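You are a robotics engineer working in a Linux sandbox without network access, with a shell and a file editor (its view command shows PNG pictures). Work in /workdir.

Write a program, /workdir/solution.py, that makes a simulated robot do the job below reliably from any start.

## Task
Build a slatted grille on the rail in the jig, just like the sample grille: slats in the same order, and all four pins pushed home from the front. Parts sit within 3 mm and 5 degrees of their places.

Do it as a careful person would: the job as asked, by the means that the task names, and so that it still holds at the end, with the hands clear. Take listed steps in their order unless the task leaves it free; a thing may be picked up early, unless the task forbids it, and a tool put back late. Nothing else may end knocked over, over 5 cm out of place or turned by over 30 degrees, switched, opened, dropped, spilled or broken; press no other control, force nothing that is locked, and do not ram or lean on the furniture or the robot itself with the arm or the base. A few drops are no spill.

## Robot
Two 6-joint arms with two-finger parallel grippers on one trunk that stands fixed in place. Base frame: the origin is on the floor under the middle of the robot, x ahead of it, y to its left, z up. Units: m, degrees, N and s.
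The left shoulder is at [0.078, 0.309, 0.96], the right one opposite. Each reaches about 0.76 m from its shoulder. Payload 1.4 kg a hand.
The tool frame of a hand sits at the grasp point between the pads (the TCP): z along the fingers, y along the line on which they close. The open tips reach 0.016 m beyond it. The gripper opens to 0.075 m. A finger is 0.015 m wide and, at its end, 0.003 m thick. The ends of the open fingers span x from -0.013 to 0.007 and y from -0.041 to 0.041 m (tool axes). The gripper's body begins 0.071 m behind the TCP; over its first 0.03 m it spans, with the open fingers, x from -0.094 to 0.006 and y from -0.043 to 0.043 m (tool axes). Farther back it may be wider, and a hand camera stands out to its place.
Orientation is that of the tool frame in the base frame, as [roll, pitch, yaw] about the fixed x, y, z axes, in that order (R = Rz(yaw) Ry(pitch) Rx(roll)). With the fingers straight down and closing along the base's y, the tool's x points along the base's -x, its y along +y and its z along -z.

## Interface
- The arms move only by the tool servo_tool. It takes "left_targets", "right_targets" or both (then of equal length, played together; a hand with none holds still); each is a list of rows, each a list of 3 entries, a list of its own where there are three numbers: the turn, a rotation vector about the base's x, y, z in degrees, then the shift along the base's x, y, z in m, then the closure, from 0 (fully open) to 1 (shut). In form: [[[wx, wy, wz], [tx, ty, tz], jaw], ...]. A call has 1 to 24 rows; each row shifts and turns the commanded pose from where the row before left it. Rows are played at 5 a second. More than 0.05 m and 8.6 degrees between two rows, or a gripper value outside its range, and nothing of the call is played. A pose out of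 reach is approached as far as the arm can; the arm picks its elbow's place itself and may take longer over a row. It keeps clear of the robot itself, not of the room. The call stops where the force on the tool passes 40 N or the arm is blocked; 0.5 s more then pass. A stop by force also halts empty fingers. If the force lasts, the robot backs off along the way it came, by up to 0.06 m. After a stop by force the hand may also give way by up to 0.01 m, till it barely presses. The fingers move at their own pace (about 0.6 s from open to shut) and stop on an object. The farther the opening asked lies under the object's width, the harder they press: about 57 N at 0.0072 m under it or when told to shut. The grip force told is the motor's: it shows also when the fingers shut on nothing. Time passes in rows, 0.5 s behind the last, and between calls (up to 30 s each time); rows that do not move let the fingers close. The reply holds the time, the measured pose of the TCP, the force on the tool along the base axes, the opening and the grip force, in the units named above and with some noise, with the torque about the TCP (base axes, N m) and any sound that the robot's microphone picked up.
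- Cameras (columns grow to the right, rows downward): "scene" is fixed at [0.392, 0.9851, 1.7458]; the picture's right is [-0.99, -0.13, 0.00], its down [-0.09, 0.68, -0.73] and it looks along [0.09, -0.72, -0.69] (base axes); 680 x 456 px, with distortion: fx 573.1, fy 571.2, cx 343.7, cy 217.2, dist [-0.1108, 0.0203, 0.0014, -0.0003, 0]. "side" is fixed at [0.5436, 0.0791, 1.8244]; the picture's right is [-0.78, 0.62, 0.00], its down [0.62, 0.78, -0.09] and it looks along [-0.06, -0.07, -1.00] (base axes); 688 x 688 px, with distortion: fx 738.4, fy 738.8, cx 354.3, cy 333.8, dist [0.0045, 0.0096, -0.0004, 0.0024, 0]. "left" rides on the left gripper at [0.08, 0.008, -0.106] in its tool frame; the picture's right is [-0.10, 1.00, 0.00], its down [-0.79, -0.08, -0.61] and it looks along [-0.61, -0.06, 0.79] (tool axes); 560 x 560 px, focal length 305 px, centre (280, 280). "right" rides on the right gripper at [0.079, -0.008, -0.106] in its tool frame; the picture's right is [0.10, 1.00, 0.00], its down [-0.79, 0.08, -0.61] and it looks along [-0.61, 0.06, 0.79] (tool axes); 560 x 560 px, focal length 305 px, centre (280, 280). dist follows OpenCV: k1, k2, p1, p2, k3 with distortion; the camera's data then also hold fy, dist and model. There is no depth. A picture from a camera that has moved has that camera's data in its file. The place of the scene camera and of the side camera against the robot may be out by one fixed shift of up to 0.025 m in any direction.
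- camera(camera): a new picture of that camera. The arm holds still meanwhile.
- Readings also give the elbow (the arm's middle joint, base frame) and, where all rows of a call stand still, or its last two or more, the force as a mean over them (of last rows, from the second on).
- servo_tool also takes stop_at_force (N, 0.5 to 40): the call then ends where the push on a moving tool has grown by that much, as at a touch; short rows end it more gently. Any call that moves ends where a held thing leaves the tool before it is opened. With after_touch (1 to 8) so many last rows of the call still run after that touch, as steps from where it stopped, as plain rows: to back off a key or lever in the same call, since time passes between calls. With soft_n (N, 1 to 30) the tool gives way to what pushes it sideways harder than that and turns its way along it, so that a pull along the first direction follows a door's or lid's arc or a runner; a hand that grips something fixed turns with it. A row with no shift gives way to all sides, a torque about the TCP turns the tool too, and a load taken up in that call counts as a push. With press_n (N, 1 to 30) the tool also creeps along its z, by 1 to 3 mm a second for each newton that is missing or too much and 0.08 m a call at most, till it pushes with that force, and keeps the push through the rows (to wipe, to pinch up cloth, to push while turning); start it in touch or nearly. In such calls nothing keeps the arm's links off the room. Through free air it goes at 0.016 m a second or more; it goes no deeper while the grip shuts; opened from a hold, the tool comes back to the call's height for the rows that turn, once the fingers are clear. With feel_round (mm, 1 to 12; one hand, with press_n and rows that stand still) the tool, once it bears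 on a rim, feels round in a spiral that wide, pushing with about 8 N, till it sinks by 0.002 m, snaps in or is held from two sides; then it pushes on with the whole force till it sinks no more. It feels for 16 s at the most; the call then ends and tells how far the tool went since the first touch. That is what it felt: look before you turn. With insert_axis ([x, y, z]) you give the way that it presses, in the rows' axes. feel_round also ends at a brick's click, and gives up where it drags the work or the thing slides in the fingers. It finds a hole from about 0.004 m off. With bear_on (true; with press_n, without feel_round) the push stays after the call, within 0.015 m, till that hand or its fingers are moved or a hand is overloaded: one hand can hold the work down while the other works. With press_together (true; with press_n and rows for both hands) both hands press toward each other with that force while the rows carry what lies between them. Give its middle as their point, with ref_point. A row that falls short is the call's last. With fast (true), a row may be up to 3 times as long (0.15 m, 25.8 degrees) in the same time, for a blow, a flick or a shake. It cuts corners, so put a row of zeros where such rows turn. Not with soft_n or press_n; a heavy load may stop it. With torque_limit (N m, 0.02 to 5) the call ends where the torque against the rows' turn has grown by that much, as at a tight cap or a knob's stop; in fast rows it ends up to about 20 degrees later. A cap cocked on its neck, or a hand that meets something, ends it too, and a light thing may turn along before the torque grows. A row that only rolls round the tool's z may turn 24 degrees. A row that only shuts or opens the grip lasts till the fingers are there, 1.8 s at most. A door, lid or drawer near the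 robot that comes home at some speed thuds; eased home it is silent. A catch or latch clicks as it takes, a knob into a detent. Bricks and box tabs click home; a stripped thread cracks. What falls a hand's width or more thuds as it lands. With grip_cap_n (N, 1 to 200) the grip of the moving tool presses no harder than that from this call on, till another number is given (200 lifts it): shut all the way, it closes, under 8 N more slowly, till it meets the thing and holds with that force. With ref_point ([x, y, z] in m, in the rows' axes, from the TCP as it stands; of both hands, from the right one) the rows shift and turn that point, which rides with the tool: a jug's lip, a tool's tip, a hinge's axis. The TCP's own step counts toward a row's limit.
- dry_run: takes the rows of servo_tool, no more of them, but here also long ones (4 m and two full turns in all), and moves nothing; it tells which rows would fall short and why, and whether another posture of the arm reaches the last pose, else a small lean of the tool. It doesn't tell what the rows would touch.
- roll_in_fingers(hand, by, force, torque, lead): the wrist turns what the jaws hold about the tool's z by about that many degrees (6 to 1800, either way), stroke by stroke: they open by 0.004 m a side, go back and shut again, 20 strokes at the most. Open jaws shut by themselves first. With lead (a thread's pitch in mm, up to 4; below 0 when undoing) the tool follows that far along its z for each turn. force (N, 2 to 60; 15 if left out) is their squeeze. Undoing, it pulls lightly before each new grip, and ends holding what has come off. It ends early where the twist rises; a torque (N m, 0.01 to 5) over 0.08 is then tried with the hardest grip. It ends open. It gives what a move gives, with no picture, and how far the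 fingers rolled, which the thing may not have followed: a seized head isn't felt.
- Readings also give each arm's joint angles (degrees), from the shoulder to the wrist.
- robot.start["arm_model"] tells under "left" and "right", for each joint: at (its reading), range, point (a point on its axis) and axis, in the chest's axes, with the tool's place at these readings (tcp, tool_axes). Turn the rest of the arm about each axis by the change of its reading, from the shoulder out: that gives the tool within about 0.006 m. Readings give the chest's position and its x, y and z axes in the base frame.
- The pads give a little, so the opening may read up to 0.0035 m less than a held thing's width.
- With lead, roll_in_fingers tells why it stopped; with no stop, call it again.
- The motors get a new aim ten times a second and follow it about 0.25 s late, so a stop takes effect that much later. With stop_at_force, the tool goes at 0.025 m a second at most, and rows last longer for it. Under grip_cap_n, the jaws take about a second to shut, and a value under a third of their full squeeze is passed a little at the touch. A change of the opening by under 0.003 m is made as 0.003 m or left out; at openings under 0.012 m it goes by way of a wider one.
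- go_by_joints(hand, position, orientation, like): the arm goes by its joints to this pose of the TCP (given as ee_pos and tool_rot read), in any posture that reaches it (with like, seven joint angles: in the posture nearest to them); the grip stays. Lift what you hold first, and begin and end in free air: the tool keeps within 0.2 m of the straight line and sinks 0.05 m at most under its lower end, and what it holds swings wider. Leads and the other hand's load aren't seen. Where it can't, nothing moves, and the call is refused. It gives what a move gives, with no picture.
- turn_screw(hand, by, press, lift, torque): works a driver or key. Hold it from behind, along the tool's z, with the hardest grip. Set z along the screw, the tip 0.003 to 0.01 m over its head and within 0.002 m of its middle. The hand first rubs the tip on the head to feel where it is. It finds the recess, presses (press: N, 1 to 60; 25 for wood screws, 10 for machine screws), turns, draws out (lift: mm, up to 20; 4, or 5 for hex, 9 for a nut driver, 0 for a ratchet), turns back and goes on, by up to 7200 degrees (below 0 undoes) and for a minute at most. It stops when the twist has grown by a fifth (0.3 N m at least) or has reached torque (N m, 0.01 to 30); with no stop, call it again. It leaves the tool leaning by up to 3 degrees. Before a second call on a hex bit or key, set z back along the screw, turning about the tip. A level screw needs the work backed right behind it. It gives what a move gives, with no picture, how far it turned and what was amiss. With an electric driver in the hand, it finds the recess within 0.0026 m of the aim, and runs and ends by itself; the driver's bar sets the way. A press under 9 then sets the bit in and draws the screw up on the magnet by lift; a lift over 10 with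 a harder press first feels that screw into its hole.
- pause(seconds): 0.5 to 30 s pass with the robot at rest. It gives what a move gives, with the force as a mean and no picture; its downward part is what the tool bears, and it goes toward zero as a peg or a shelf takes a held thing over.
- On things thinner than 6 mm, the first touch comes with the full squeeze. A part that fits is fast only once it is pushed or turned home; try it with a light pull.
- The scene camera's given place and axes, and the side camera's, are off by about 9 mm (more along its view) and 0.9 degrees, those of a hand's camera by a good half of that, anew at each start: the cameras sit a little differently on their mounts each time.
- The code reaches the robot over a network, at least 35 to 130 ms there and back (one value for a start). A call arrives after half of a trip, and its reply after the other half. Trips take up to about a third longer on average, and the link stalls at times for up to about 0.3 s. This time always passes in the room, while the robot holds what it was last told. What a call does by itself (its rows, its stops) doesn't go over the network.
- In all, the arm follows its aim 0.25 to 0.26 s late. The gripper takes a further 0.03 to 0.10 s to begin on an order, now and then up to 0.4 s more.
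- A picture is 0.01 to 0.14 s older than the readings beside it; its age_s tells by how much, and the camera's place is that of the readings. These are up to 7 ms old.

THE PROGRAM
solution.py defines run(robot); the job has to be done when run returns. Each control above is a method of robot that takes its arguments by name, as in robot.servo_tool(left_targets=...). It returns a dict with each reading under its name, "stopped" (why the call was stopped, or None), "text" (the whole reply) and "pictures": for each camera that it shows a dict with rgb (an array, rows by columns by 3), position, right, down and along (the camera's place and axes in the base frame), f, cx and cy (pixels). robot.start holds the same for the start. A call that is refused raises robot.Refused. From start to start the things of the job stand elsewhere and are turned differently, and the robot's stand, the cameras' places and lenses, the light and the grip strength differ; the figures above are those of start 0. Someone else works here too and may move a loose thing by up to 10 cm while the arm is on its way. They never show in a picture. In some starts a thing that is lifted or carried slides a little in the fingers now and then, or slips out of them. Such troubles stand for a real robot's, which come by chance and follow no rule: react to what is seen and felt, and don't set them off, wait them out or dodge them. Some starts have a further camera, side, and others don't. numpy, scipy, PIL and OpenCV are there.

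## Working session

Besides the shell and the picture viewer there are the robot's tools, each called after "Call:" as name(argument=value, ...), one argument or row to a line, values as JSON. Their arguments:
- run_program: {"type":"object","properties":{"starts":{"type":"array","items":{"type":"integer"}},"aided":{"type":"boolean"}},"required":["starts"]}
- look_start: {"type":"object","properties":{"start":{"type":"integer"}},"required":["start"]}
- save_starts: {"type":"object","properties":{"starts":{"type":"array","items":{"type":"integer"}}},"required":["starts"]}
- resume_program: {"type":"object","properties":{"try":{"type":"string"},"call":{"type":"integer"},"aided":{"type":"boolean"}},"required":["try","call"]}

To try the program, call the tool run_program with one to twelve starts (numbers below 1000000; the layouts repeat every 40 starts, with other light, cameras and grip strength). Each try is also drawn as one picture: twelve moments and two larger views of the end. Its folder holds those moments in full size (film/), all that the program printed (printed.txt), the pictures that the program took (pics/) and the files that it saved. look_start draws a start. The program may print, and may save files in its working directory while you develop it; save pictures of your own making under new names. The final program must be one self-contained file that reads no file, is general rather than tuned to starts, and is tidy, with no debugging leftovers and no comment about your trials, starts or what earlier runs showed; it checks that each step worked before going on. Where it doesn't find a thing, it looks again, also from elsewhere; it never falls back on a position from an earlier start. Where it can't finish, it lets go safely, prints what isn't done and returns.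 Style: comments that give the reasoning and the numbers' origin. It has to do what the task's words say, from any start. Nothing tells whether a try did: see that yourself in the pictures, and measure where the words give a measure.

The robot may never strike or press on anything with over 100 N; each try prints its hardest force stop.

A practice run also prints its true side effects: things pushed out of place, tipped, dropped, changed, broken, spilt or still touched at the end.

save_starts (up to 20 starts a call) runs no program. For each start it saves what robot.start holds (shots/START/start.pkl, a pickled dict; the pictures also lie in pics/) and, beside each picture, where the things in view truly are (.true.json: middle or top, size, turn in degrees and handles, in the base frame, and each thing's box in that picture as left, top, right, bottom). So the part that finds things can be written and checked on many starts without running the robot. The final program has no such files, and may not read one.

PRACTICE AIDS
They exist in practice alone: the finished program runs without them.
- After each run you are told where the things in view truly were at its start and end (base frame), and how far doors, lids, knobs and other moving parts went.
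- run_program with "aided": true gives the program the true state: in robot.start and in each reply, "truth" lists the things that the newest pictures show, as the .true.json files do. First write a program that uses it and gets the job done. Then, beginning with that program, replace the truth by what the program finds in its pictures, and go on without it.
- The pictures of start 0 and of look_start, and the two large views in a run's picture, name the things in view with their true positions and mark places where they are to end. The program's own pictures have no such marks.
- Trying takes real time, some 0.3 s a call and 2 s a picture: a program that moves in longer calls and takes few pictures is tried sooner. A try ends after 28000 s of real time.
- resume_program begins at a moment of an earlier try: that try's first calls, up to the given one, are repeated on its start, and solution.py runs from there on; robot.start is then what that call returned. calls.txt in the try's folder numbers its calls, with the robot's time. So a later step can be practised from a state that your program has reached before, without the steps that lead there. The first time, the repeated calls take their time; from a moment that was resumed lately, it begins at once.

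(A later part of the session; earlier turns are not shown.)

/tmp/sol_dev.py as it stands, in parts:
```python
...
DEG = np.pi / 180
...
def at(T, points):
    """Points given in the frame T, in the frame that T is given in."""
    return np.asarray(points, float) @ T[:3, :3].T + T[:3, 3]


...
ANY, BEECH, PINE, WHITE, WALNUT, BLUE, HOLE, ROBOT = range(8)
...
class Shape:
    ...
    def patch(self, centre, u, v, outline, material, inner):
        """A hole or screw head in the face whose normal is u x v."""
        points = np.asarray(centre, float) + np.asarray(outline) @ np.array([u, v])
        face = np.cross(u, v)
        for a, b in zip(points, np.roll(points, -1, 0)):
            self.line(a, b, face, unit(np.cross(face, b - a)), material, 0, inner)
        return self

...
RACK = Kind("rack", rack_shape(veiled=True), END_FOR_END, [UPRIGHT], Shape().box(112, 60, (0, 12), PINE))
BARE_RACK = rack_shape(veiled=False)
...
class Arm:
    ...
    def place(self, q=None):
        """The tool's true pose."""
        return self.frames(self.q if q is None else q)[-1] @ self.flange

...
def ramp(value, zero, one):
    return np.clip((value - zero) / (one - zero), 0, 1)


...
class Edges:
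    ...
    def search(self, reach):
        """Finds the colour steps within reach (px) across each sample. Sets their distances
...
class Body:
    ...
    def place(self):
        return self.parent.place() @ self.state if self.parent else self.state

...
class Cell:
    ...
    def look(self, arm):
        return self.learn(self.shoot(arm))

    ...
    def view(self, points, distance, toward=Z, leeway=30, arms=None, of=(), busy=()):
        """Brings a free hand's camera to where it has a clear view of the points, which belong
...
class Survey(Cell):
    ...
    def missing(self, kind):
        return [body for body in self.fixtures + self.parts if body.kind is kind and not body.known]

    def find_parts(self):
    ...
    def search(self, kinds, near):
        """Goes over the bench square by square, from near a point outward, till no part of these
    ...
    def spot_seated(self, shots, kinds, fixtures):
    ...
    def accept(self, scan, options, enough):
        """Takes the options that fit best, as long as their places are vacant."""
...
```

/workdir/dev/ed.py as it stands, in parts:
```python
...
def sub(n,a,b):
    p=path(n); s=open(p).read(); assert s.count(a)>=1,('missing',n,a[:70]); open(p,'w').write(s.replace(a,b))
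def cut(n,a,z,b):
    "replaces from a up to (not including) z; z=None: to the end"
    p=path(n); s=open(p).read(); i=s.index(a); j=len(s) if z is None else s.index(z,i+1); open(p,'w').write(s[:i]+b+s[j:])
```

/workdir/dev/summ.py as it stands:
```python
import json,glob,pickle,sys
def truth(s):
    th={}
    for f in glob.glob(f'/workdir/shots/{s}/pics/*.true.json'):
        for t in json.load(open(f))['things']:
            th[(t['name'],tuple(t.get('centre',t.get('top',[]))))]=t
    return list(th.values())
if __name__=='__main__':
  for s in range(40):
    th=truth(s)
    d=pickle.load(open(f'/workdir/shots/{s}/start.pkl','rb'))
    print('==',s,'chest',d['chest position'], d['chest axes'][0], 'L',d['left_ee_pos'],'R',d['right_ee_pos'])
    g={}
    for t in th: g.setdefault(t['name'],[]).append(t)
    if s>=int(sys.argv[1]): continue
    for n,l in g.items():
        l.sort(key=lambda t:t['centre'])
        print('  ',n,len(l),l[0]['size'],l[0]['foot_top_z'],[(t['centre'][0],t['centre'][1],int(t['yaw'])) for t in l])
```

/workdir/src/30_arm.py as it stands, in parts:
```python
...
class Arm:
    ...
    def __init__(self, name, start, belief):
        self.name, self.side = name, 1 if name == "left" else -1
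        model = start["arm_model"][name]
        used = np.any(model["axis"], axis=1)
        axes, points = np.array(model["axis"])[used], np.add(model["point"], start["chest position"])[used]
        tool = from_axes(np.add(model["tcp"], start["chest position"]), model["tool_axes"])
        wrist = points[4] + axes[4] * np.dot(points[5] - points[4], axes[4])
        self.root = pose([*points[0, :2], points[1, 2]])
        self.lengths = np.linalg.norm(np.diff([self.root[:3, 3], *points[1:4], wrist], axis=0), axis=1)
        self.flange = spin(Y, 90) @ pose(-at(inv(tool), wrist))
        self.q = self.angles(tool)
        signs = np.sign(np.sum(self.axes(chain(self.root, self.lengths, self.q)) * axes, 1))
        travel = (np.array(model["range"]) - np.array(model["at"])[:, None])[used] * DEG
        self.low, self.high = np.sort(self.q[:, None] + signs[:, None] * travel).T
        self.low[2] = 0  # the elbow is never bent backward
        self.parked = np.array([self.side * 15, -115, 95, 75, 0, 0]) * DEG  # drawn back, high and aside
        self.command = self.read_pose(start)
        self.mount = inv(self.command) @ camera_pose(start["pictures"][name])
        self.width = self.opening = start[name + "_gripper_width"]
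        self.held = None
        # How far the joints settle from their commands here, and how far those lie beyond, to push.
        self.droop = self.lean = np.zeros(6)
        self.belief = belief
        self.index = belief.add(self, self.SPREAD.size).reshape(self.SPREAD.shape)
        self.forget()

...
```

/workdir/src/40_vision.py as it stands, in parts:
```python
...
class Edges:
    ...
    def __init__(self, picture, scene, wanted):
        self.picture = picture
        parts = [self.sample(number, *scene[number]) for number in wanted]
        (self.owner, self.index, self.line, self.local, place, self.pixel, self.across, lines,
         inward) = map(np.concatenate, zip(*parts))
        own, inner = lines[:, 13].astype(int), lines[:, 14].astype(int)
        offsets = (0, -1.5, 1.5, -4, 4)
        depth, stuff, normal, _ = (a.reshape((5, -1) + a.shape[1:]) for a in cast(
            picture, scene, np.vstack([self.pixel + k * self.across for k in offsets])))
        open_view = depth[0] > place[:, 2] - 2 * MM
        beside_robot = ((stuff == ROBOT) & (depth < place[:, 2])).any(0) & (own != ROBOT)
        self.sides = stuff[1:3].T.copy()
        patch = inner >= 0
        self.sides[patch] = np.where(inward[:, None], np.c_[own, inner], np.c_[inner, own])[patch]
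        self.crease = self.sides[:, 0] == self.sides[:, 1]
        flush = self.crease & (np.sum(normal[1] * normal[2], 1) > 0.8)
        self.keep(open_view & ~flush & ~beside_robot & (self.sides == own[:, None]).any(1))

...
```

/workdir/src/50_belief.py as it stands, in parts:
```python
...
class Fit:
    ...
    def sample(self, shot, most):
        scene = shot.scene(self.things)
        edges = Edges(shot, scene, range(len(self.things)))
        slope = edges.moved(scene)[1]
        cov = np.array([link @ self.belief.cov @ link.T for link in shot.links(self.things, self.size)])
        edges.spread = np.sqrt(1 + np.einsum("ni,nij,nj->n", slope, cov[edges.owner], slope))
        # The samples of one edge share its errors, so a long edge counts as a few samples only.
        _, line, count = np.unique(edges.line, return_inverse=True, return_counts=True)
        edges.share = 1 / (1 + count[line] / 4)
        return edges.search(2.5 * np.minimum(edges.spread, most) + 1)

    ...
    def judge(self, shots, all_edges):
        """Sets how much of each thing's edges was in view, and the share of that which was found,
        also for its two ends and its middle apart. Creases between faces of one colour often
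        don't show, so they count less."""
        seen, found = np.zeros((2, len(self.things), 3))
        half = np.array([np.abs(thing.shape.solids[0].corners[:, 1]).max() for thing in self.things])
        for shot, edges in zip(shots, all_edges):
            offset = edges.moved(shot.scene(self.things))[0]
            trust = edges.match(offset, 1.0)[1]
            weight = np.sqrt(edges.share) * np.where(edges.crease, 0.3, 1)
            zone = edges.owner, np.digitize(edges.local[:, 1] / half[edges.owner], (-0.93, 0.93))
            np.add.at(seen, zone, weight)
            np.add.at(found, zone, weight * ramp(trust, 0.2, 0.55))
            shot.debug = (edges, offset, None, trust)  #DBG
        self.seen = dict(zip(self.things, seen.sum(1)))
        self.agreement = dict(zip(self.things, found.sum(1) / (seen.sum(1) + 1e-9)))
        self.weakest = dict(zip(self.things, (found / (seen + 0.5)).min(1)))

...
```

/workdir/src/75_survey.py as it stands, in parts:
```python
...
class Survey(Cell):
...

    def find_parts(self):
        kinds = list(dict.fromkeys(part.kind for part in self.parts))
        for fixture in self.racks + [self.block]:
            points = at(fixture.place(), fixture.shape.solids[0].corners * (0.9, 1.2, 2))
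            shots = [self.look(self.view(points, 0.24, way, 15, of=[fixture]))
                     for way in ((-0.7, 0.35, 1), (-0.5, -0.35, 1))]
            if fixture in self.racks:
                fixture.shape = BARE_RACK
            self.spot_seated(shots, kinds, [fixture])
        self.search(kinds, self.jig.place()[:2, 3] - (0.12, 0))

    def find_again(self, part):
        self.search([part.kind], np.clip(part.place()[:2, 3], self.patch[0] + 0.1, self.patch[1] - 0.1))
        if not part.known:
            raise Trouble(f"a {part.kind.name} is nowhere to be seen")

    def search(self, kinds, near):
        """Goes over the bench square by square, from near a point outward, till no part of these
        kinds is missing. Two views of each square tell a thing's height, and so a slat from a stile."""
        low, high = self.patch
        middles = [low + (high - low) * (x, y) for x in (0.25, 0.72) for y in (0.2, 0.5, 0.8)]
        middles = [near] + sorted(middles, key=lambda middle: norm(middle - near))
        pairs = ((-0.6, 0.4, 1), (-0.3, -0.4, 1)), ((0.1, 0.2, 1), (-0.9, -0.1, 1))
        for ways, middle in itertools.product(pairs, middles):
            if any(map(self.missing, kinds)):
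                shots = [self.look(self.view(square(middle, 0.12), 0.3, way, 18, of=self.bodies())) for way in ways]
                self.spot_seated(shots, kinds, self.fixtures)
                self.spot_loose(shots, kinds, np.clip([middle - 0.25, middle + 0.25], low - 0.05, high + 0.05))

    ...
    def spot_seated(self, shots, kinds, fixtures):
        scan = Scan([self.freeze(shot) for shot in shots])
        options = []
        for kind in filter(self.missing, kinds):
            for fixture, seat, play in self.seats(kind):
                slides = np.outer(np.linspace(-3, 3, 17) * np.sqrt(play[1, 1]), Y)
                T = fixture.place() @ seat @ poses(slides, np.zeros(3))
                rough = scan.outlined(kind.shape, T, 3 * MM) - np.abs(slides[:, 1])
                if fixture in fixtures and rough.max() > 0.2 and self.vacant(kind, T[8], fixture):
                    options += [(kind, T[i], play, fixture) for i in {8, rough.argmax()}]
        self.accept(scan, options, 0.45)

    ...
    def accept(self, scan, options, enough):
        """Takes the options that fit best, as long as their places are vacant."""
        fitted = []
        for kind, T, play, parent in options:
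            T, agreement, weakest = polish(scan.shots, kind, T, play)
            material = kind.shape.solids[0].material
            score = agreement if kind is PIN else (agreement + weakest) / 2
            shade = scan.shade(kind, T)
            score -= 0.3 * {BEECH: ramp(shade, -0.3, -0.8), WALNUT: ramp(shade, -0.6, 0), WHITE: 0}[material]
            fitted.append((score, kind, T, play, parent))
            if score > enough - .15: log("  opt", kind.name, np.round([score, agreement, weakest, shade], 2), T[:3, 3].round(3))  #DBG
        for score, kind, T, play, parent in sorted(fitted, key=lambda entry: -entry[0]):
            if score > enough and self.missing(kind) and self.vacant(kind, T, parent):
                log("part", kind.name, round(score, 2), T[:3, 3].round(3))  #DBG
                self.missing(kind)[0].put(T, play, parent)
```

```bash
cd /workdir && cat dev/lib.py && cat dev/dry.py && ls dev exp && cat sm lg py && cat /tmp/ed.py dev/ed.py 2>/dev/null
```

```text
import glob,types,numpy as np,cv2,pickle,os,sys
def source(): return ''.join(open(f).read() for f in sorted(glob.glob('/workdir/src/*.py')))+open('/workdir/dev/dbg.py').read()
_p=f'/tmp/sol_dev.py'; open(_p,'w').write(source())
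S=types.ModuleType('S'); sys.modules['S']=S; exec(compile(source(),_p,'exec'),S.__dict__)
def tile(ims,cols,out='/workdir/dev/a.png'):
    ims=list(ims)
    while len(ims)%cols: ims.append(np.zeros_like(ims[0]))
    cv2.imwrite(out,np.vstack([np.hstack(ims[i:i+cols]) for i in range(0,len(ims),cols)]))
class Done(Exception): pass
class Replay:
    "hands out a run's pictures in order, whatever is asked"
    Refused=RuntimeError
    def __init__(s,run):
        s.dir='/workdir/runs/'+run; s.start,s.rec=pickle.load(open(s.dir+'/rec.pkl','rb')); s.i=0
        F=sorted((f for f in glob.glob(s.dir+'/pics/*.png') if '/000_' not in f),key=lambda f:int(os.path.basename(f).split('_')[0])); s.files=dict(zip([r[0] for r in s.rec if r[1]=='camera'][::-1],F[::-1]))
        d='/tmp/rp/'+run; os.makedirs(d,exist_ok=True); os.chdir(d); S._LOG[0]=None
    def shots(s,c,first=0,last=10**9):
        for n,name,k,r in s.rec:
            if not first<n<=last: continue
            S.CALLS[0]=n
            if name=='camera':
                cam=k['camera']; s.now={'pictures':{cam:dict(r['pictures'][cam],rgb=cv2.imread(s.files[n])[:,:,::-1])}}
                yield c.shoot(c.arms[cam=='right'])
            else: c.take(r)
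    def camera(s,camera): return s.now
def wire(shot,scene,sc=3,col=(0,255,0)):
    im=cv2.resize(np.ascontiguousarray(np.asarray(shot.raw,np.uint8)[:,:,::-1]),None,fx=sc,fy=sc,interpolation=cv2.INTER_CUBIC)
    im=(255*(im/255.)**.7).astype(np.uint8)
    for sh,T in scene:
        for so in sh.solids:
            p=S.at(T,so.probes); p=p[p[:,2]>.02]
            for u in shot.project(p): cv2.circle(im,tuple(int(k) for k in np.clip(((u+.5)*sc-.5)*16,-1e6,1e6)),20,col,-1,cv2.LINE_AA,4)
    return im
def crop(im,u,h):
    im=np.pad(im,((h,h),(h,h),(0,0))); x,y=np.clip(np.int_(u),0,im.shape[0]-2*h); return im[y:y+2*h,x:x+2*h][::-1,::-1]
class Again(Replay):
    "hands out all of a run's replies in order"
    def next(s):
        if s.i>=len(s.rec): raise Done
        n,name,k,r=s.rec[s.i]; s.i+=1; S.CALLS[0]=n
        if name=='camera': cam=k['camera']; return {'pictures':{cam:dict(r['pictures'][cam],rgb=cv2.imread(s.files[n])[:,:,::-1])}}
        return r
    def camera(s,**k): return s.next()
    def servo_tool(s,**k): return s.next()
def at_cp(run,n):
    class B: Refused=RuntimeError
    os.chdir('/tmp'); return S.resume(S.Job,B(),run,n)
# plans the whole job on the true layouts with a perfect robot and no pictures
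from lib import *
from S import *
import summ,time
class Bot:
    Refused=RuntimeError
    def __init__(s,n): s.start=pickle.load(open(f'/workdir/shots/{n}/start.pkl','rb'))
class Seen(dict):
    def __missing__(s,k): return 1.
class Dry(S.Job):
    rows=0
    def seek(s,part,touch,*a): s.lead(part,touch)
    def sink(s,part,place,*a): s.lead(part,place)
    def confirm(s,*a): return 1.
    def find_again(s,part):
        part.known=True; log('FOUND')
    def play(s,arm,postures):
        if not arm.held: arm.width=arm.opening
        arm.q=np.array(postures[-1]); arm.command=arm.as_read(arm.q); s.rows+=len(postures)+4; return True
    def look(s,arm): sh=types.SimpleNamespace(agreement=Seen(),seen=Seen(),arm=arm); s.rows+=10; return sh
    def clasp(s,arm,part):
        T=inv(arm.place())@part.place(); g=s.grip
        s.grip=lambda a,o:g(a,norm(girth(part.kind,inv(T)))-MM); r=super().clasp(arm,part); del s.grip; return r
def make(n):
    c=Dry(Bot(n)); th=summ.truth(n); b=min(t['centre'] for t in th if t['name']=='white slat'); o=np.array([b[0],b[1]+.27,.74]); d=doubt(0,0)
    for f,p in zip(c.fixtures,[(.19,0,0),(.39,.2,0),(.095,.27,0),(.095,-.27,0),(.265,.27,0)]): f.put(pose(o+p),d)
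    c.sample.state=c.sample.state@spin(Z,-12)
    for r in c.racks: r.shape=BARE_RACK
    c.fence_in()
    for t in th:
        if 'stile' in t['name']: c.missing(STILE)[0].put(pose(t['centre'])@spin(Z,t['yaw'])@FLAT,d)
        if 'top' in t['name']: c.missing(RAIL)[0].put(pose(t['centre'])@spin(Z,t['yaw']+90),d)
    for p in c.missing(STILE): p.put(pose(o+(-.0,0,.009))@FLAT,d)
    for p in c.missing(RAIL): p.put(pose(o+(.3,-.2,.016)),d)
    for k,p in enumerate(c.parts[3:14]):
        r=c.racks[k>4]; p.put(r.place()@pose((SLOTS[k if k<5 else k-5]*MM,0,.008+p.kind.half[2])),d,r)
    for y,p in zip(SOCKETS,c.parts[14:]): p.put(c.block.place()@pose((0,y*MM,.021)),d,c.block)
    return c
if __name__=='__main__':
  for n in map(int,sys.argv[1:]):
    os.makedirs(f'/tmp/dry/{n}',exist_ok=True); os.chdir(f'/tmp/dry/{n}'); S._LOG[0]=None; c=make(n); t=time.time(); end='ok'; S.checkpoint=lambda *a:0
    try: c.assemble([{'w':WHITE,'b':BEECH,'n':WALNUT}[k] for k in 'wbnbwbwbnbw']); c.clear_away()
    except Trouble as e: end=f'FAIL {e}'
    L=open('out.txt').read()
    print(n,c.jig.place()[:2,3],end,sum(p.built for p in c.parts),round(time.time()-t),'s',c.rows//5,'pass',L.count('PASS'),'drag',L.count('DRAG'),[l[12:150] for l in L.splitlines() if 'TROUBLE' in l][:3],flush=True)
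dev:
a.png
b.png
ba0.py
ba1.pkl
ba1.py
ba2.pkl
ba2.py
ba3.pkl
ba3.py
bias.py
cal0.py
cal1.py
cal2.py
cal_014_start17.pkl
cal_014_start2.pkl
cls.py
ctl.py
dbg.py
dims.py
dry.py
ed.py
fit1.pkl
fit1.py
g1.py
g2.py
hands.pkl
jerr.py
kin.py
kinerr.pkl
kinerr.py
kinfit.py
lay.py
lib.py
mont.py
ov.py
pin.py
q1.py
q2.py
q3.py
q4.py
rail.py
rect.py
rp1.py
rp2.py
stiff.py
summ.py
sv.py
t1.py

exp:
base.py
e2.py
e3.py
far.py
s1.py
t2.py
t3.py
t4.py
t5.py
t6.py
#!/usr/bin/env python3
# one short paragraph for each try of a run: pecks per seek, troubles, pushes
import sys,glob,re
for f in sorted(glob.glob(f'/workdir/runs/{sys.argv[1]}*/out.txt')):
    out=[]; pk=[]; L=open(f).read().splitlines(); last=''
    for l in L:
        m=re.match(r'\[(\d+)\] +(\w+) ?(.*)',l)
        if not m: continue
        n,t,r=m.groups()
        if t=='PECK':
            k=int(r.split()[0])
            if k==0: pk.append(1)
            else: pk[-1]=k+1
        elif t=='PROUD': last=r
        elif t=='PUSH': pk.append('P')
        elif t=='DRAG': pk.append('D')
        elif t=='SINK' and r[0]!='1': pk.append('S')
        elif t=='SET': out.append(r[:2]+':'+','.join(map(str,pk))); pk=[]
        elif t=='TROUBLE': out.append(f'<{n} '+r.replace('the ','').replace('is not where it was','LOST')+'>')
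    print(f.split('/')[-2],' '.join(out),'|',L[-1][:100])
#!/bin/bash
# short log of a run
grep -vE " mv | pic |settle|  opt |\] part |\] spot |^ +[~^]+$|CHECKPOINT|view " runs/$1*/out.txt -h | cut -c1-${2:-150}
#!/bin/bash
PYTHONPATH=/workdir/dev:$PYTHONPATH exec python3 "$@"
import glob
def path(n): return glob.glob(f'/workdir/src/{n}*.py')[0] if n[0].isdigit() else '/workdir/'+n
def sub(n,a,b):
    p=path(n); s=open(p).read(); assert s.count(a)>=1,('missing',n,a[:70]); open(p,'w').write(s.replace(a,b))
def cut(n,a,z,b):
    "replaces from a up to (not including) z; z=None: to the end"
    p=path(n); s=open(p).read(); i=s.index(a); j=len(s) if z is None else s.index(z,i+1); open(p,'w').write(s[:i]+b+s[j:])
```

```bash
cd /workdir && cat src/60_space.py && cat dev/sv.py dev/bias.py dev/pin.py dev/rail.py && ./sm 028
```

```text
# ----------------------------------------------------------------------------
# Free space and paths through it
# ----------------------------------------------------------------------------

class Space:
    """The bench and a scene of shapes to keep clear of."""

    def __init__(self, scene):
        self.solids = [(solid, inv(T)) for shape, T in scene for solid in shape.solids]
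        corners = [at(T, solid.corners) for shape, T in scene for solid in shape.solids]
        self.low = np.reshape([points.min(0) for points in corners], (-1, 3))
        self.high = np.reshape([points.max(0) for points in corners], (-1, 3))

    def near(self, points, reach):
        return np.flatnonzero(np.maximum(self.low - points.max(0), points.min(0) - self.high).max(1) < reach)

    def clearance(self, shapes, enough, bench=BENCH):
        """The least gap to the shapes, up to enough."""
        least = enough
        for shape, T in shapes:
            corners = at(T, shape.corners)
            least = min(least, corners[:, 2].min() - bench)
            for solid in shape.solids if len(self.near(corners, least)) else ():
                for i in self.near(at(T, solid.corners), least):
                    other, back = self.solids[i]
                    relative = back @ T
                    least = min(least, other.distance(solid.probes, relative),
                                solid.distance(other.probes, inv(relative)))
            if least < -5 * MM:
                break
        return least


class Route:
    """A path for one arm in joint space: straight if that is free, else by two random trees
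    that grow toward each other (RRT-Connect), shortened afterwards."""

    MARGIN = 16 * MM  # the moving arm strays from its path by up to a centimetre

    def __init__(self, arm, space, start, goal, front, random):
        self.arm, self.space, self.front, self.random = arm, space, front, random
        self.ends = [(q, self.gap(q)) for q in (start, goal)]
        self.growth = 0.08

    def gap(self, q):
        """What the hand holds also stays behind the bench's front, so that it can't fall to the floor."""
        arm = self.arm
        inside = (arm.place(q) @ arm.held.state)[0, 3] - self.front if arm.held else np.inf
        return arm.clearance(self.space, q, min(inside, 60 * MM))

    def spare(self, q):
        """Ends may lie closer to things than the margin; it grows with the way from them."""
        return self.gap(q) - min(self.MARGIN, *(gap - 2 * MM + self.growth * stride(q, end) for end, gap in self.ends))

    def advance(self, a, b):
        """The share of the straight way from a to b that is free."""
        done = share = 0.0
        while done < 1:
            spare = self.spare(a + share * (b - a))
            if spare < 0:
                break
            done, share = share, min(1.0, share + (spare + 8 * MM) / (stride(a, b) + 1e-9))
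        return done

    def find(self):
        """The shorter of two paths, or None. Trees that don't meet soon seldom do, so they
        are begun afresh, with less margin near the ends."""
        (start, _), (goal, _) = self.ends
        if self.advance(start, goal) == 1:
            return [start, goal]
        paths = itertools.islice(filter(None, (self.grow(start, goal) for _ in range(20))), 2)
        return min(map(self.shorten, paths), key=lambda path: stride(np.diff(path, axis=0), 0).sum(), default=None)

    def grow(self, start, goal):
        trees = [[[start]], [[goal]]]  # each a list of paths from its root
        for attempt in range(150):
            aim = start + ramp(self.random.random(), 0.2, 0.8) * (goal - start) + (0, -0.2, -0.1, 0, 0, 0) \
                + self.random.normal(size=6) * self.random.uniform(0.03, 0.2) / np.maximum(Arm.LEVERS, 0.3)
            aim = np.clip(aim, self.arm.low + 0.2, self.arm.high - 0.2)
            halves = []
            for tree in trees[::(-1) ** attempt]:
                path = min(tree, key=lambda path: stride(path[-1], aim))
                share = self.advance(path[-1], aim)
                aim = path[-1] + (share if share == 1 else 0.7 * share) * (aim - path[-1])
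                halves.append(path + [aim])
                if stride(path[-1], aim) > 5 * MM:
                    tree.append(halves[-1])
            if share == 1:
                first, second = halves[::(-1) ** attempt]
                return first + second[-2::-1]
        self.growth *= 0.8
        return None

    def shorten(self, path):
        for _ in range(30):
            marks = np.r_[0, np.cumsum(stride(np.diff(path, axis=0), 0))]
            cuts = np.sort(np.clip(self.random.uniform(-0.15, 1.15, 2), 0, 1)) * marks[-1]
            a, b = np.transpose([np.interp(cuts, marks, angles) for angles in np.transpose(path)])
            if np.any((marks > cuts[0]) & (marks < cuts[1])) and self.advance(a, b) == 1:
                path = [*np.compress(marks < cuts[0], path, 0), a, b, *np.compress(marks > cuts[1], path, 0)]
        return path


def stride(a, b):
    """The most that the hand moves between two postures."""
    return np.abs(a - b) @ Arm.LEVERS
# replays the first pictures of runs through the survey
from lib import *
from S import *
import time
for run in sys.argv[2:]:
    run=os.path.basename(run); R=Replay(run); c=Job(R); c.take=lambda r:[a.take(r) for a in c.arms]; t=time.time()
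    if R.rec[0][1]!='camera':
        for a in c.arms: R.now=R.start; c.look(a)
    for shot in R.shots(c,0,int(sys.argv[1])): c.learn(shot,c.spot_fixtures(shot))
    print(run,round(time.time()-t)); os.system("grep -v '^.0. ' out.txt | sed 's/cam .*\] F:[^ ]* F:[^ ]*//' | cut -c1-110 | tr '\n' ' '; echo")
from lib import *
from S import *
import re
D=[]
for run in sys.argv[1:]:
    start,rec=pickle.load(open(run+'/rec.pkl','rb')); arms={n:Arm(n,start,Belief()) for n in ('left','right')}
    L=open(run+'/out.txt').read(); S_={int(n) for n in re.findall(r'\[(\d+)\]   settle',L)}
    J={int(n):np.array(list(map(int,re.findall(r'-?\d+',j))))/100 for n,j in re.findall(r'\[(\d+)\]  mv .* J \[([^\]]*)\]',L)}
    for n,name,k,r in rec:
        if n in S_:
            a=arms[list(k)[0].split('_')[0]]; q=a.angles(a.read_pose(r)); e=twist_between(a.as_read(q-J[n]*DEG),a.as_read(q))
            D.append(np.r_[n,a.side,q/DEG,J[n],norm(e[:3])/MM,norm(e[3:])/DEG])
D=np.array(D); print(len(D)); np.save('/tmp/D.npy',D)
for d in D[np.argsort(-np.abs(D[:,8:14]).max(1))][:60:2]: print(d[:8].round().astype(int),d[8:].round(1))
from dry import *
def built(n):
    c=make(n); J=c.jig.place(); order=[{'w':WHITE,'b':BEECH,'n':WALNUT}[k] for k in 'wbnbwbwbnbw']
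    def put(kind,T):
        p=[p for p in c.parts if p.kind is kind and not p.built][0]; p.home=T; p.built=True
    put(STILE,stile_place(1)); put(STILE,stile_place(-1)); put(RAIL,rail_place()); z=RAIL_TOP
    for m in order: put(SLATS[m],slat_place(SLATS[m],z,z)); z+=SLAT_WIDTH[m]
    c.stand()
    for a in c.arms: a.q=a.parked; a.command=a.as_read(a.q)
    return c
def tilt(g): return round(np.degrees(np.arctan2(g.tool[0,2],-g.tool[2,2])))*-1
if __name__=='__main__':
  os.chdir('/tmp')
  for n in map(int,sys.argv[1:]):
    c=built(n); print(n,c.jig.place()[:2,3])
    for h in (STILE_TOP+11,69):
        for side in (1,-1):
            home=pin_place(side,h); f=c.fittings(c.parts[-1],[moved(home,-40*X),moved(home,-6*X)],c.arms)
            print(' ',h,side,[(a.name[0],tilt(g),round(k,1)) for k,a,g,_ in sorted(f,key=lambda e:tilt(e[2])) if a.side>0])
    for p in c.parts[-4:]:
        print('  pick',p.place()[:2,3],[(tilt(g),round(k[0],1)) for g in fitting_grasps(PIN) for k in c.picks(p,c.arms[0],[g])])
"pose of the top rail against the jig in the pictures after pin pecks"
from lib import *
import re
ims=[]
for run in sys.argv[1:]:
    L=open(f'/workdir/runs/{run}/out.txt').read().splitlines()
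    cps=sorted(int(os.path.basename(f)[2:-4]) for f in glob.glob(f'/workdir/runs/{run}/cp*.pkl'))
    first=[int(l[1:l.index(']')]) for l in L if 'SET top' in l][0]
    seen=[(int(l[1:l.index(']')]),l) for l in L if 'SEEN' in l]; seen=[s for s in seen if s[0]>first]
    print(run,[l for l in L if 'PROUD top' in l][-1])
    for n,l in seen[:3]:
        pk=[x for x in L if 'PECK' in x and int(x[1:x.index(']')])<n][-1]
        print('  ',pk[:14],pk[pk.rindex('['):],l)
        im=cv2.imread(Replay(run).files[n])[::-1,::-1][270:370,230:330]
        im=cv2.resize(im,None,fx=3.6,fy=3.6,interpolation=cv2.INTER_CUBIC); cv2.putText(im,f'{run[-2:]} {n}',(2,16),0,.6,(0,255,0),2); ims.append((255*(im/255.)**.7).astype(np.uint8))
tile(ims,5)
028_start41 st:2 st:1 wh:1,1 be:1,1 <296 a walnut slat is nowhere to be seen persist>add>find_again> <353 a walnut slat is nowhere to be seen persist>add>find_again> <410 a walnut slat is nowhere to be seen persist>add>find_again> <466 a walnut slat is nowhere to be seen persist>add>find_again> <524 a walnut slat is nowhere to be seen persist>add>find_again> <581 a walnut slat is nowhere to be seen persist>add>find_again> | [583] real 1372 cpu 354 MB 816 began 23:06
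028_start45 st:1 st:1 wh:1,1 be:1,1 wa:1,1 be:1,1 wh:1,1 be:1,1 wh:1,1 be:1,6 wa:1,1 be:1,1 wh:1,1 to:D,D,D,12,9 pi:1,P <763 left hand met something fetch>take_up>pick>reach> pi:1,P pi:3,P pi:1,P pi: pi: pi:P pi:P | [948] real 2429 cpu 256 MB 503 began 23:06
028_start62 st:1 st:1 wh:1,1 be:1,1 wa:1,1 be:1,1 wh:1,1 be:1,1 wh:1,1 be:1,3 wa:1,1 be:1,1 wh:1,1 <648 left arm was stopped on its way see_home>proud>view>travel> to:3,5,2,1,P <739 pin LOST leave>see_home>proud>lose> <785 no way to pick up pin bring>fetch>take_up>draw_near> <785 no way to pick up pin bring>fetch>take_up>draw_near> <785 no way to pick up pin bring>fetch>take_up>draw_near> <785 no way to pick up pin bring>fetch>take_up>draw_near> <785 no way to pick up pin bring>fetch>take_up>draw_near> | [787] real 2149 cpu 263 MB 533 began 23:07
028_start68 st:1 st:4 wh:1,1 be:1,2 wa:1,1 be:1,1 wh:1,1 be:1,1 wh:1,1 be:1,1 wa:1,1 be:1,9 wh:1,1 to:D,1,1 pi:2,P <717 pin LOST fetch>take_up>pick>lose> pi:1,P pi:1,P <793 pin LOST take_up>pick>hover_over>lose> <799 pin LOST take_up>pick>hover_over>lose> <800 left arm was stopped on its way find_again>search>view>travel> <812 pin LOST fetch>take_up>pick>lose> <818 pin LOST take_up>pick>hover_over>lose> <830 pin LOST fetch>take_up>pick>lose> | [832] real 2207 cpu 250 MB 450 began 23:06
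028_start80 st:1 st:2 wh:1,1 be:1,1 wa:6,2 be:1,1 wh:19,2 be:1,1 <511 white slat didn't go in persist>add>set_slat>seek> <551 white slat LOST leave>see_home>proud>lose> <609 a white slat is nowhere to be seen persist>add>find_again> <666 a white slat is nowhere to be seen persist>add>find_again> <723 a white slat is nowhere to be seen persist>add>find_again> <739 no way to pick up white slat bring>fetch>take_up>draw_near> | [741] real 2114 cpu 289 MB 765 began 23:06
028_start97 st:3 st:1 wh:1,2,S <201 no good hold on beech slat add>set_slat>bring>fetch> be:1,1 wa:1,1 be:1,1 wh:1,1 be:1,1 wh:1,1 be:1,1 wa:1,1 be:1,1 wh:1,1 to:D,2,3,P <732 pin LOST leave>see_home>proud>lose> <789 a pin is nowhere to be seen persist>add>find_again> <848 a pin is nowhere to be seen persist>add>find_again> <864 pin LOST take_up>pick>hover_over>lose> pi:1,1,P pi:1,P pi:2,P pi:1,P pi: pi: pi: pi: | [1026] real 2754 cpu 347 MB 705 began 23:07
```

```bash
cd /workdir && ./sm 027 | cut -c1-500; grep -h " mv " runs/02[0-8]*/out.txt | grep -oE "w [0-9.]+ [-0-9.]+ .+" | cut -d' ' -f4- | sed 's/[0-9.]\+/N/g' | sort | uniq -c | sort -rn | head -12 | cut -c1-250; for r in 028_start62 028_start97 028_start45 028_start68; do echo $r; ./lg $r 120 | awk '/SET top/{f=1} f' | grep -E "PICK|PECK|SEEN|SINK|PROUD|PUSHED" | head -12; done
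```

```text
027_start40 <75 stile LOST 9 ['persist', 'add', 'set_stile', 'bring', 'fetch', 'take_up', 'pick', 'hover_over', 'lose']> <102 stile can't be made out in fingers 5 ['persist', 'add', 'set_stile', 'bring', 'check_hold']> <175 stile didn't go in 4 ['persist', 'add', 'set_stile', 'seek']> <194 stile can't be made out in fingers 8 ['persist', 'add', 'set_stile', 'bring', 'fetch', 'pass_on', 'hand_over', 'check_hold']> <256 a stile is nowhere to be seen 3 ['persist', 'add', 'find_again']> <315 a stile
027_start42 st:2 <77 stile LOST 9 ['persist', 'add', 'set_stile', 'bring', 'fetch', 'take_up', 'pick', 'hover_over', 'lose']> <90 stile LOST 10 ['persist', 'add', 'set_stile', 'bring', 'fetch', 'pass_on', 'hand_over', 'travel', 'play', 'lose']> st:1 wh:3,1 be:1,1 wa:1,1 be:13,1 wh:1,1 <391 left arm was stopped on its way 6 ['persist', 'add', 'set_slat', 'bring', 'view', 'travel']> <393 left arm was stopped on its way 6 ['persist', 'add', 'set_slat', 'bring', 'view', 'travel']> be:1,1 wh:1,1 <508
027_start57 st:1 st:1 <101 no way to pick up white slat 7 ['persist', 'add', 'set_slat', 'bring', 'fetch', 'take_up', 'draw_near']> <102 no way to pick up white slat 7 ['persist', 'add', 'set_slat', 'bring', 'fetch', 'take_up', 'draw_near']> <102 no way to pick up white slat 7 ['persist', 'add', 'set_slat', 'bring', 'fetch', 'take_up', 'draw_near']> <102 no way to pick up white slat 7 ['persist', 'add', 'set_slat', 'bring', 'fetch', 'take_up', 'draw_near']> <102 no way to pick up white slat 7 ['
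   4917  
     23  ['stops so far: N']
      1 stopped in row N (right hand): the held thing left the tool; the commanded pose is now the measured one ['stopped in row N (right hand): the held thing left the tool; the commanded pose is now the measured one']
      1 stopped in row N (left hand): the held thing left the tool; the commanded pose is now the measured one ['stopped in row N (left hand): the held thing left the tool; the commanded pose is now the measured one']
      1 stopped in row N (left hand): the arm was blocked; the commanded pose is now the measured one ['stops so far: N', 'stopped in row N (left hand): the arm was blocked; the commanded pose is now the measured one']
      1  ['heard: thud']
      1  ["left hand out of reach, approached as far as the arm can: row N (row N: the arm would meet the robot's body; short by N m and N degrees)"]
028_start62
[699] PICK pin left 2.0 [ -4.5   0.   17.   -0.  150.   -0. ] [  3. -45.  81.  20.  -1.   1.]
[712]   PECK 0 [0. 0. 0.] [0. 0. 0.] [ 6.7 -0.   0. ]
[715]   SEEN [ 8.8 -4.7 -0.4]
[717]   SINK 1 [[-2.6, -0.1, -0.1]]
[722]   PROUD pin 0.31 [[-0.6, -0.6, -1.0]]
[724]   PROUD pin 0.31 [[-1.0, -0.0, 0.0]]
[726]   PROUD pin 0.67 [[-18.6, 1.7, -1.8]]
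[731]   PUSHED [-0.4  0.2  2.1]
[735]   PROUD pin 0.45 [[-0.8, -0.1, -0.5]]
[737]   PROUD pin 0.38 [[-1.0, -0.0, 0.0]]
[739]   PROUD pin 0.42 [[0.3, -0.1, -2.3]]
028_start97
[701] PICK pin left 1.6 [ -3.    0.8  17.   20.9 158.8  -3.7] [-10. -39.  65.  39.   2.   5.]
[717]   PECK 0 [0. 0. 0.] [0. 0. 0.] [7.1 0.7 1.1]
[720]   SEEN [ 7.  -2.3  1. ]
[722]   SINK 1 [[-1.6, 0.2, 0.7]]
[727]   PROUD pin 0.41 [[-1.2, 0.9, -0.5]]
[730]   PROUD pin 0.17 [[-1.0, -0.0, 0.0]]
[732]   PROUD pin 0.38 [[-1.0, -0.0, 0.0]]
[862] PICK pin left 5.4 [ -13.2   -6.    12.9 -120.   -49.7  -84. ] [-18. -54. 123. -23.  14. -99.]
[870] PICK pin left 3.3 [  -9.3   -1.5   16.6 -163.1  -21.5  -59.4] [-25. -57. 111.   8.  34. -72.]
[884]   PECK 0 [0. 0. 0.] [0. 0. 0.] [9.9 2.1 1.5]
[887]   SEEN [ 9.9 -0.1 -0. ]
[889]   SINK 1 [[2.0, 0.8, 1.0]]
028_start45
[721] PICK pin left 1.9 [ -4.5   0.   17.   -0.  150.   -0. ] [ -9. -20.  31.  47.   8.  -8.]
[737]   PECK 0 [0. 0. 0.] [0. 0. 0.] [6.9 1.5 2.2]
[740]   SEEN [ 5.8 -1.   3.5]
[742]   SINK 1 [[-1.4, 0.1, 2.3]]
[747]   PROUD pin 0.62 [[-1.5, -1.4, -1.5]]
[753]   PUSHED [1.2 3.6 2.4]
[757]   PROUD pin 0.99 [[1.5, -0.4, -0.3]]
[757] PICK pin left 2.0 [ -4.5   0.   17.   -0.  150.    0. ] [ -5. -22.  35.  44.   6.  -4.]
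[763] PICK pin left 1.9 [ -4.5   0.   17.   -0.  150.    0. ] [ -5. -23.  36.  43.   5.  -4.]
[783]   PECK 0 [0. 0. 0.] [0. 0. 0.] [7.5 3.9 1.2]
[786]   SEEN [ 7.8 -0.2  2. ]
[788]   SINK 1 [[-0.5, 0.3, -0.6]]
028_start68
[673] PICK pin left 1.7 [ -4.3  -1.2  17.  -19.6 148.9   5.3] [ 10. -25.  40.  37.   2.  -3.]
[687]   PECK 0 [0. 0. 0.] [0. 0. 0.] [ 5.9 -1.6  1.2]
[690]   SEEN [ 5.2 -6.4  0.4]
[691]   PECK 1 [ 0.  -0.4  0.4] [0. 0. 0.] [ 7.5 -2.3  0.9]
[694]   SEEN [ 7.6 -2.1 -0.4]
[696]   SINK 1 [[0.6, -0.7, 1.4]]
[701]   PROUD pin 0.95 [[-1.2, 0.5, -0.4]]
[707]   PUSHED [ 0.6 -2.2  0.8]
[711]   PROUD pin 0.97 [[0.8, -0.0, 0.2]]
[711] PICK pin left 1.7 [ -3.8   0.   17.    0.  155.   -0. ] [  7. -20.  29.  49.  -4.   7.]
[721] PICK pin left 1.9 [ -4.5   0.   17.    0.  150.    0. ] [  7. -22.  33.  45.  -5.   7.]
[737]   PECK 0 [0. 0. 0.] [0. 0. 0.] [7.4 2.5 1.3]
```

```bash
cd /workdir && cp -r src /workdir/src_028 && cat > /tmp/e.py <<'EOF'
from ed import *
# survey
sub('50',"(found / (seen + 0.5)).min(1)","((found + 0.2) / (seen + 0.5)).min(1)")
sub('75',"""            score -= 0.3 * {BEECH: ramp(shade, -0.3, -0.8), WALNUT: ramp(shade, -0.6, 0), WHITE: 0}[material]
""","""            score -= 0.3 * ramp(shade, *{BEECH: (-0.3, -0.8), WHITE: (-0.6, -1.0), WALNUT: (-0.6, 0)}[material])
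""")
sub('75',"self.accept(scan, options, 0.45)","self.accept(scan, options, 0.5)")
cut('75',"    def find_parts(self):","    def search(",'''    def find_parts(self):
        """Takes stock, from scratch, of the parts that are neither built in nor held."""
        for part in self.parts:
            part.known = part.built or any(arm.held is part for arm in self.arms)
        for rack in self.racks:
            rack.shape = RACK.shape
        kinds = list(dict.fromkeys(part.kind for part in self.parts))
        for fixture in self.racks + [self.block]:
            grid = np.array(list(itertools.product((-0.85, -0.3, 0.3, 0.85), (-1.3, 0, 1.3), [1.7])))
            shots = [self.look(self.view(at(fixture.place(), grid * fixture.kind.half), 0.24, way, 15, of=[fixture]))
                     for way in ((-0.7, 0.35, 1), (-0.5, -0.35, 1))]
            if fixture in self.racks:
                fixture.shape = BARE_RACK
            self.spot_seated(shots, kinds, [fixture])
        self.search(kinds, self.jig.place()[:2, 3] - (0.12, 0))

    def find_again(self, part):
        """Looks for a part from where it was last. If that fails, it may have been taken for another."""
        self.search([part.kind], np.clip(part.place()[:2, 3], self.patch[0] + 0.1, self.patch[1] - 0.1))
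        if self.missing(part.kind):
            self.find_parts()

''')
# noise of rounded edges
sub('40',"""        own, inner = lines[:, 13].astype(int), lines[:, 14].astype(int)
""","""        own, inner = lines[:, 13].astype(int), lines[:, 14].astype(int)
        self.rounding = lines[:, 12] * picture.f / place[:, 2]
""")
sub('50',"""        # The samples of one edge share its errors, so a long edge counts as a few samples only.
        _, line, count = np.unique(edges.line, return_inverse=True, return_counts=True)
        edges.share = 1 / (1 + count[line] / 4)
""","""        # The samples of one edge share its errors, so a long edge counts as a few samples only,
        # and as fewer yet where it is rounded: light and shade shift it within the rounding.
        _, line, count = np.unique(edges.line, return_inverse=True, return_counts=True)
        edges.length = count[line]
        edges.share = 1 / (1 + edges.length * (1 + edges.rounding ** 2) / 4)
""")
sub('50',"weight = np.sqrt(edges.share) * np.where(edges.crease, 0.3, 1)","weight = np.where(edges.crease, 0.3, 1) / np.sqrt(1 + edges.length / 4)")
sub('30',"self.low[2] = 0  # the elbow is never bent backward","self.low[2] = 22 * DEG  # with the elbow straighter, the hand strays from its readings")
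EOF
./py /tmp/e.py; ./lg 028_start68 130 | awk '/SET top/{f=1} f' | grep -E "PICK|TROUBLE|SURP"; grep -n "blocked" -B4 -A1 runs/028*/out.txt runs/027*/out.txt | cut -c1-200 | head -20
```

```text
[673] PICK pin left 1.7 [ -4.3  -1.2  17.  -19.6 148.9   5.3] [ 10. -25.  40.  37.   2.  -3.]
[689]   SURPRISE 0.67 [0.98 0.98 0.98 0.98 0.97]
[711] PICK pin left 1.7 [ -3.8   0.   17.    0.  155.   -0. ] [  7. -20.  29.  49.  -4.   7.]
[713]   SURPRISE 0.23 [0.78 0.96 0.95 0.95 0.95]
[717] TROUBLE the pin is not where it was fetch>take_up>pick>lose
[719]   SURPRISE 0.85 [0.94]
[721] PICK pin left 1.9 [ -4.5   0.   17.    0.  150.    0. ] [  7. -22.  33.  45.  -5.   7.]
[739]   SURPRISE 0.68 [0.92 0.94 0.93 0.86 0.68]
[758] PICK pin left 4.0 [ -2.2   3.9  16.5 139.3 -80.4  37.3] [  14.  -13.   23.   63.  -32. -108.]
[761]   SURPRISE 0.5 [0.93 0.93 0.93 0.93 0.93]
[765]   SURPRISE 0.38 [0.89 0.76 0.89 0.89 0.76]
[791] PICK pin left 3.8 [ -3.8  -0.   17.    0.  155.    0. ] [ -2. -19.  27.  51.  -2.  -2.]
[793]   SURPRISE 0.17 [0.19 0.37 0.15 0.23 0.23]
[793] TROUBLE the pin is not where it was take_up>pick>hover_over>lose
[795]   SURPRISE 0.2 [0.21 0.92 0.92 0.92 0.92]
[797] PICK pin left 4.4 [ -3.8   0.   17.   -0.  155.    0. ] [ -2. -16.  20.  56.   0.  -2.]
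[799]   SURPRISE 0.17 [0.14 0.15 0.28 0.28 0.19]
[799] TROUBLE the pin is not where it was take_up>pick>hover_over>lose
[800] TROUBLE the left arm was stopped on its way find_again>search>view>travel
[804] PICK pin left 4.7 [ -3.8   0.   17.    0.  155.    0. ] [ -2. -16.  19.  57.  -0.  -2.]
[806]   SURPRISE 0.21 [0.28 0.89 0.89 0.89 0.89]
[812] TROUBLE the pin is not where it was fetch>take_up>pick>lose
[816] PICK pin left 4.7 [ -3.8  -0.   17.   -0.  155.    0. ] [ -2. -16.  19.  57.  -0.  -2.]
[818]   SURPRISE 0.1 [0.19 0.17 0.15 0.14 0.15]
[818] TROUBLE the pin is not where it was take_up>pick>hover_over>lose
[820]   SURPRISE 0.09 [0.1  0.18 0.2  0.12 0.2 ]
[822] PICK pin left 4.4 [ -3.8   0.   17.    0.  155.    0. ] [ -2. -16.  20.  57.  -0.  -2.]
[824]   SURPRISE 0.19 [0.16 0.85 0.85 0.85 0.85]
[830] TROUBLE the pin is not where it was fetch>take_up>pick>lose
runs/028_start68/out.txt-1251-[799]   confirm pin 0.23 0.23 [-2.6  1.6 -0.  -0.  -0.  -0. ]
runs/028_start68/out.txt-1252-[799] TROUBLE the pin is not where it was take_up>pick>hover_over>lose
runs/028_start68/out.txt-1253-[799] CHECKPOINT trouble
runs/028_start68/out.txt-1254-[799] view left cost 2.6
runs/028_start68/out.txt:1255:[800]  mv l 11 t=1711 err [ 7.3 -2.4  8.1] J [ -35   29 -178   20   22  -10] F [1.7, 0.2, 3.0] w 6.0 0.1 stopped in row 11 (left hand): the arm was blocked; the commanded
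runs/028_start68/out.txt-1256-[800] TROUBLE the left arm was stopped on its way find_again>search>view>travel
```

```bash
cd /workdir && sed -i 's/self.low\[2\] = 22 \* DEG/self.low[2] = 24 * DEG/' src/30_arm.py && ./lg 028_start80 140 | grep -E "PASS|SEEN|SET" | sed -n '7,40p' | cut -c1-130; grep -E "view|pic" runs/028_start80/out.txt | awk -F'[][]' '$2>=440 && $2<=475' | cut -c1-150
```

```text
[137]   SEEN [ -1.   -0.3 -10.8]
[144] SET white slat
[150] PASS 4.8 [0.44 0.07 0.81] [-0.9 -0.2 -0.5] [ 1.  -0.3  0. ] 3 [-12. -51. 100.  -9. -44. -28.] [ 41. -53. 100. -17.   4.  31.
[174]   SEEN [  0.8  -1.4 -14.1]
[180]   SEEN [ -0.1   0.5 -15.4]
[187] SET beech slat
[195] PASS 6.1 [ 0.5  -0.05  0.86] [-0.  -0.6 -0.8] [1.  0.2 0. ] -1 [ 10. -40.  71.  51.  41. 102.] [-48. -47. 101. -41.  43. -47
[214] PASS 6.0 [ 0.46 -0.05  0.87] [-0.3  0.1  1. ] [ 0.9 -0.5  0. ] -40 [-31. -54. 100. -24. -41.  32.] [ 11. -43.  78.  28.  53.
[227] PASS 5.7 [ 0.47 -0.03  0.91] [ 0.1  0.4 -0.9] [1.  0.2 0. ] -1 [ 14. -37.  74.  36.  65.  97.] [-29. -62.  90.   9. -38.  34
[253]   SEEN [-1.3 -2.2 -0.1]
[258]   SEEN [-1.9 -2.2 -8.5]
[265]   SEEN [-0.4  0.4 -7.6]
[272] SET walnut slat
[279] PASS 4.6 [0.44 0.07 0.81] [-0.9 -0.2 -0.5] [ 1.  -0.3  0. ] 3 [-12. -51. 101. -10. -44. -28.] [ 41. -53. 101. -17.   4.  31.
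[305]   SEEN [  0.7  -1.  -14.7]
[311]   SEEN [  0.8  -2.1 -14.4]
[318] SET beech slat
[325] PASS 6.4 [ 0.5  -0.05  0.86] [-0.  -0.6 -0.8] [1.  0.2 0. ] -1 [  9. -36.  71.  47.  51. 102.] [-48. -46. 102. -41.  44. -47
[354]   SEEN [-0.7 -2.3  0.2]
[361]   SEEN [-1.2 -3.7  0.5]
[368]   SEEN [-5.  -1.6  0.1]
[375]   SEEN [-2.2 -2.9  0.6]
[381]   SEEN [ -1.7  -3.5 -15. ]
[388]   SEEN [ -1.9  -2.2 -10.2]
[395] SET white slat
[402] PASS 6.8 [0.45 0.11 0.83] [ 0.3 -0.8  0.5] [1. 0. 0.] 0 [  -7.  -41.   68.   78.  -24. -106.] [ 56. -47.  98. -26. -45.  82.
[428]   SEEN [  2.3  -0.  -16.8]
[434]   SEEN [  0.1  -0.1 -10.2]
[441] SET beech slat
[448] PASS 6.8 [ 0.46 -0.02  0.89] [-0.5 -0.4 -0.8] [1. 0. 0.] 0 [ 13. -34.  65.  76.  60. 105.] [-48. -60.  89.  17.  42. -55.]
[476]   SEEN [ 0.2 -0.7 -0.4]
[483]   SEEN [ 0.2 -1.7 -0.5]
[490]   SEEN [ 0.7 -1.5 -0.6]
[497]   SEEN [-2.2 -0.7 -0.3]
[440]  pic l cam [-0.2 -0.3  0.   0.1  0.  -0. ] F:0.97 F:0.99 ji:0.69 sagr:0.95 st:0.92 st:0.95 besl:0.91 besl:1.00 besl:0.91 whsl:0.64 whsl:1.00 was
[441]  pic r cam [ 0.4  0.3  0.9 -0.1  0.  -0. ] F:0.95 F:0.98 ji:0.85 sagr:1.00 ra:0.97 st:0.93 st:0.95 besl:1.00 besl:0.99 besl:0.97 whsl:0.99 whsl:
[444]  pic r cam [ 0.1 -0.7 -0.2  0.2  0.1 -0. ] F:0.98 F:0.93 ji:0.95 sagr:0.77 ra:0.94 whsl:0.97 whsl:0.95 wasl:0.93
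[448]  pic r cam [-0.3 -2.2 -0.4  0.1 -0.1  0.1] F:1.00 F:0.98 ji:0.93 sagr:0.85 ra:0.96 whsl:1.00 whsl:0.92 wasl:0.93
[454]  pic l cam [-1.3 -0.6 -1.2  0.2 -0.2 -0.1] F:0.96 F:0.99 ji:0.88 sagr:0.97 ra:0.83 pibl:0.98 st:0.95 st:0.93 besl:0.99 besl:0.98 besl:0.98 besl:
[455]  pic r cam [-0.8 -1.2  0.4 -0.   0.  -0.2] F:0.84 F:0.95 ji:0.96 ra:0.90 besl:0.99 besl:0.99 whsl:0.98
[461]  pic l cam [-0.8 -0.4 -0.5  0.1 -0.1 -0. ] F:0.94 F:1.00 ji:0.90 ra:0.83 pibl:1.00 st:0.97 st:0.93 tora:1.00 besl:0.87 besl:1.00 besl:1.00 besl:
[463] view right cost 8.0
[465]  pic r cam [-0.9  0.7  0.5 -0.1 -0.1 -0.1] F:0.99 F:1.00 ji:0.98 sagr:0.92 st:0.92 st:0.98 tora:1.00 besl:0.87 whsl:0.99
[466]  pic l cam [ 1.1 -1.7 -0.4  0.2  0.2 -0.1] F:0.96 F:0.92 sagr:0.99 st:0.83 st:1.00 whsl:0.99
[475]  pic r cam [-0.1 -0.   0.4 -0.  -0.  -0. ] F:1.00 F:1.00 ji:0.98 sagr:0.93 st:0.93 tora:1.00 besl:0.89 whsl:0.94
```

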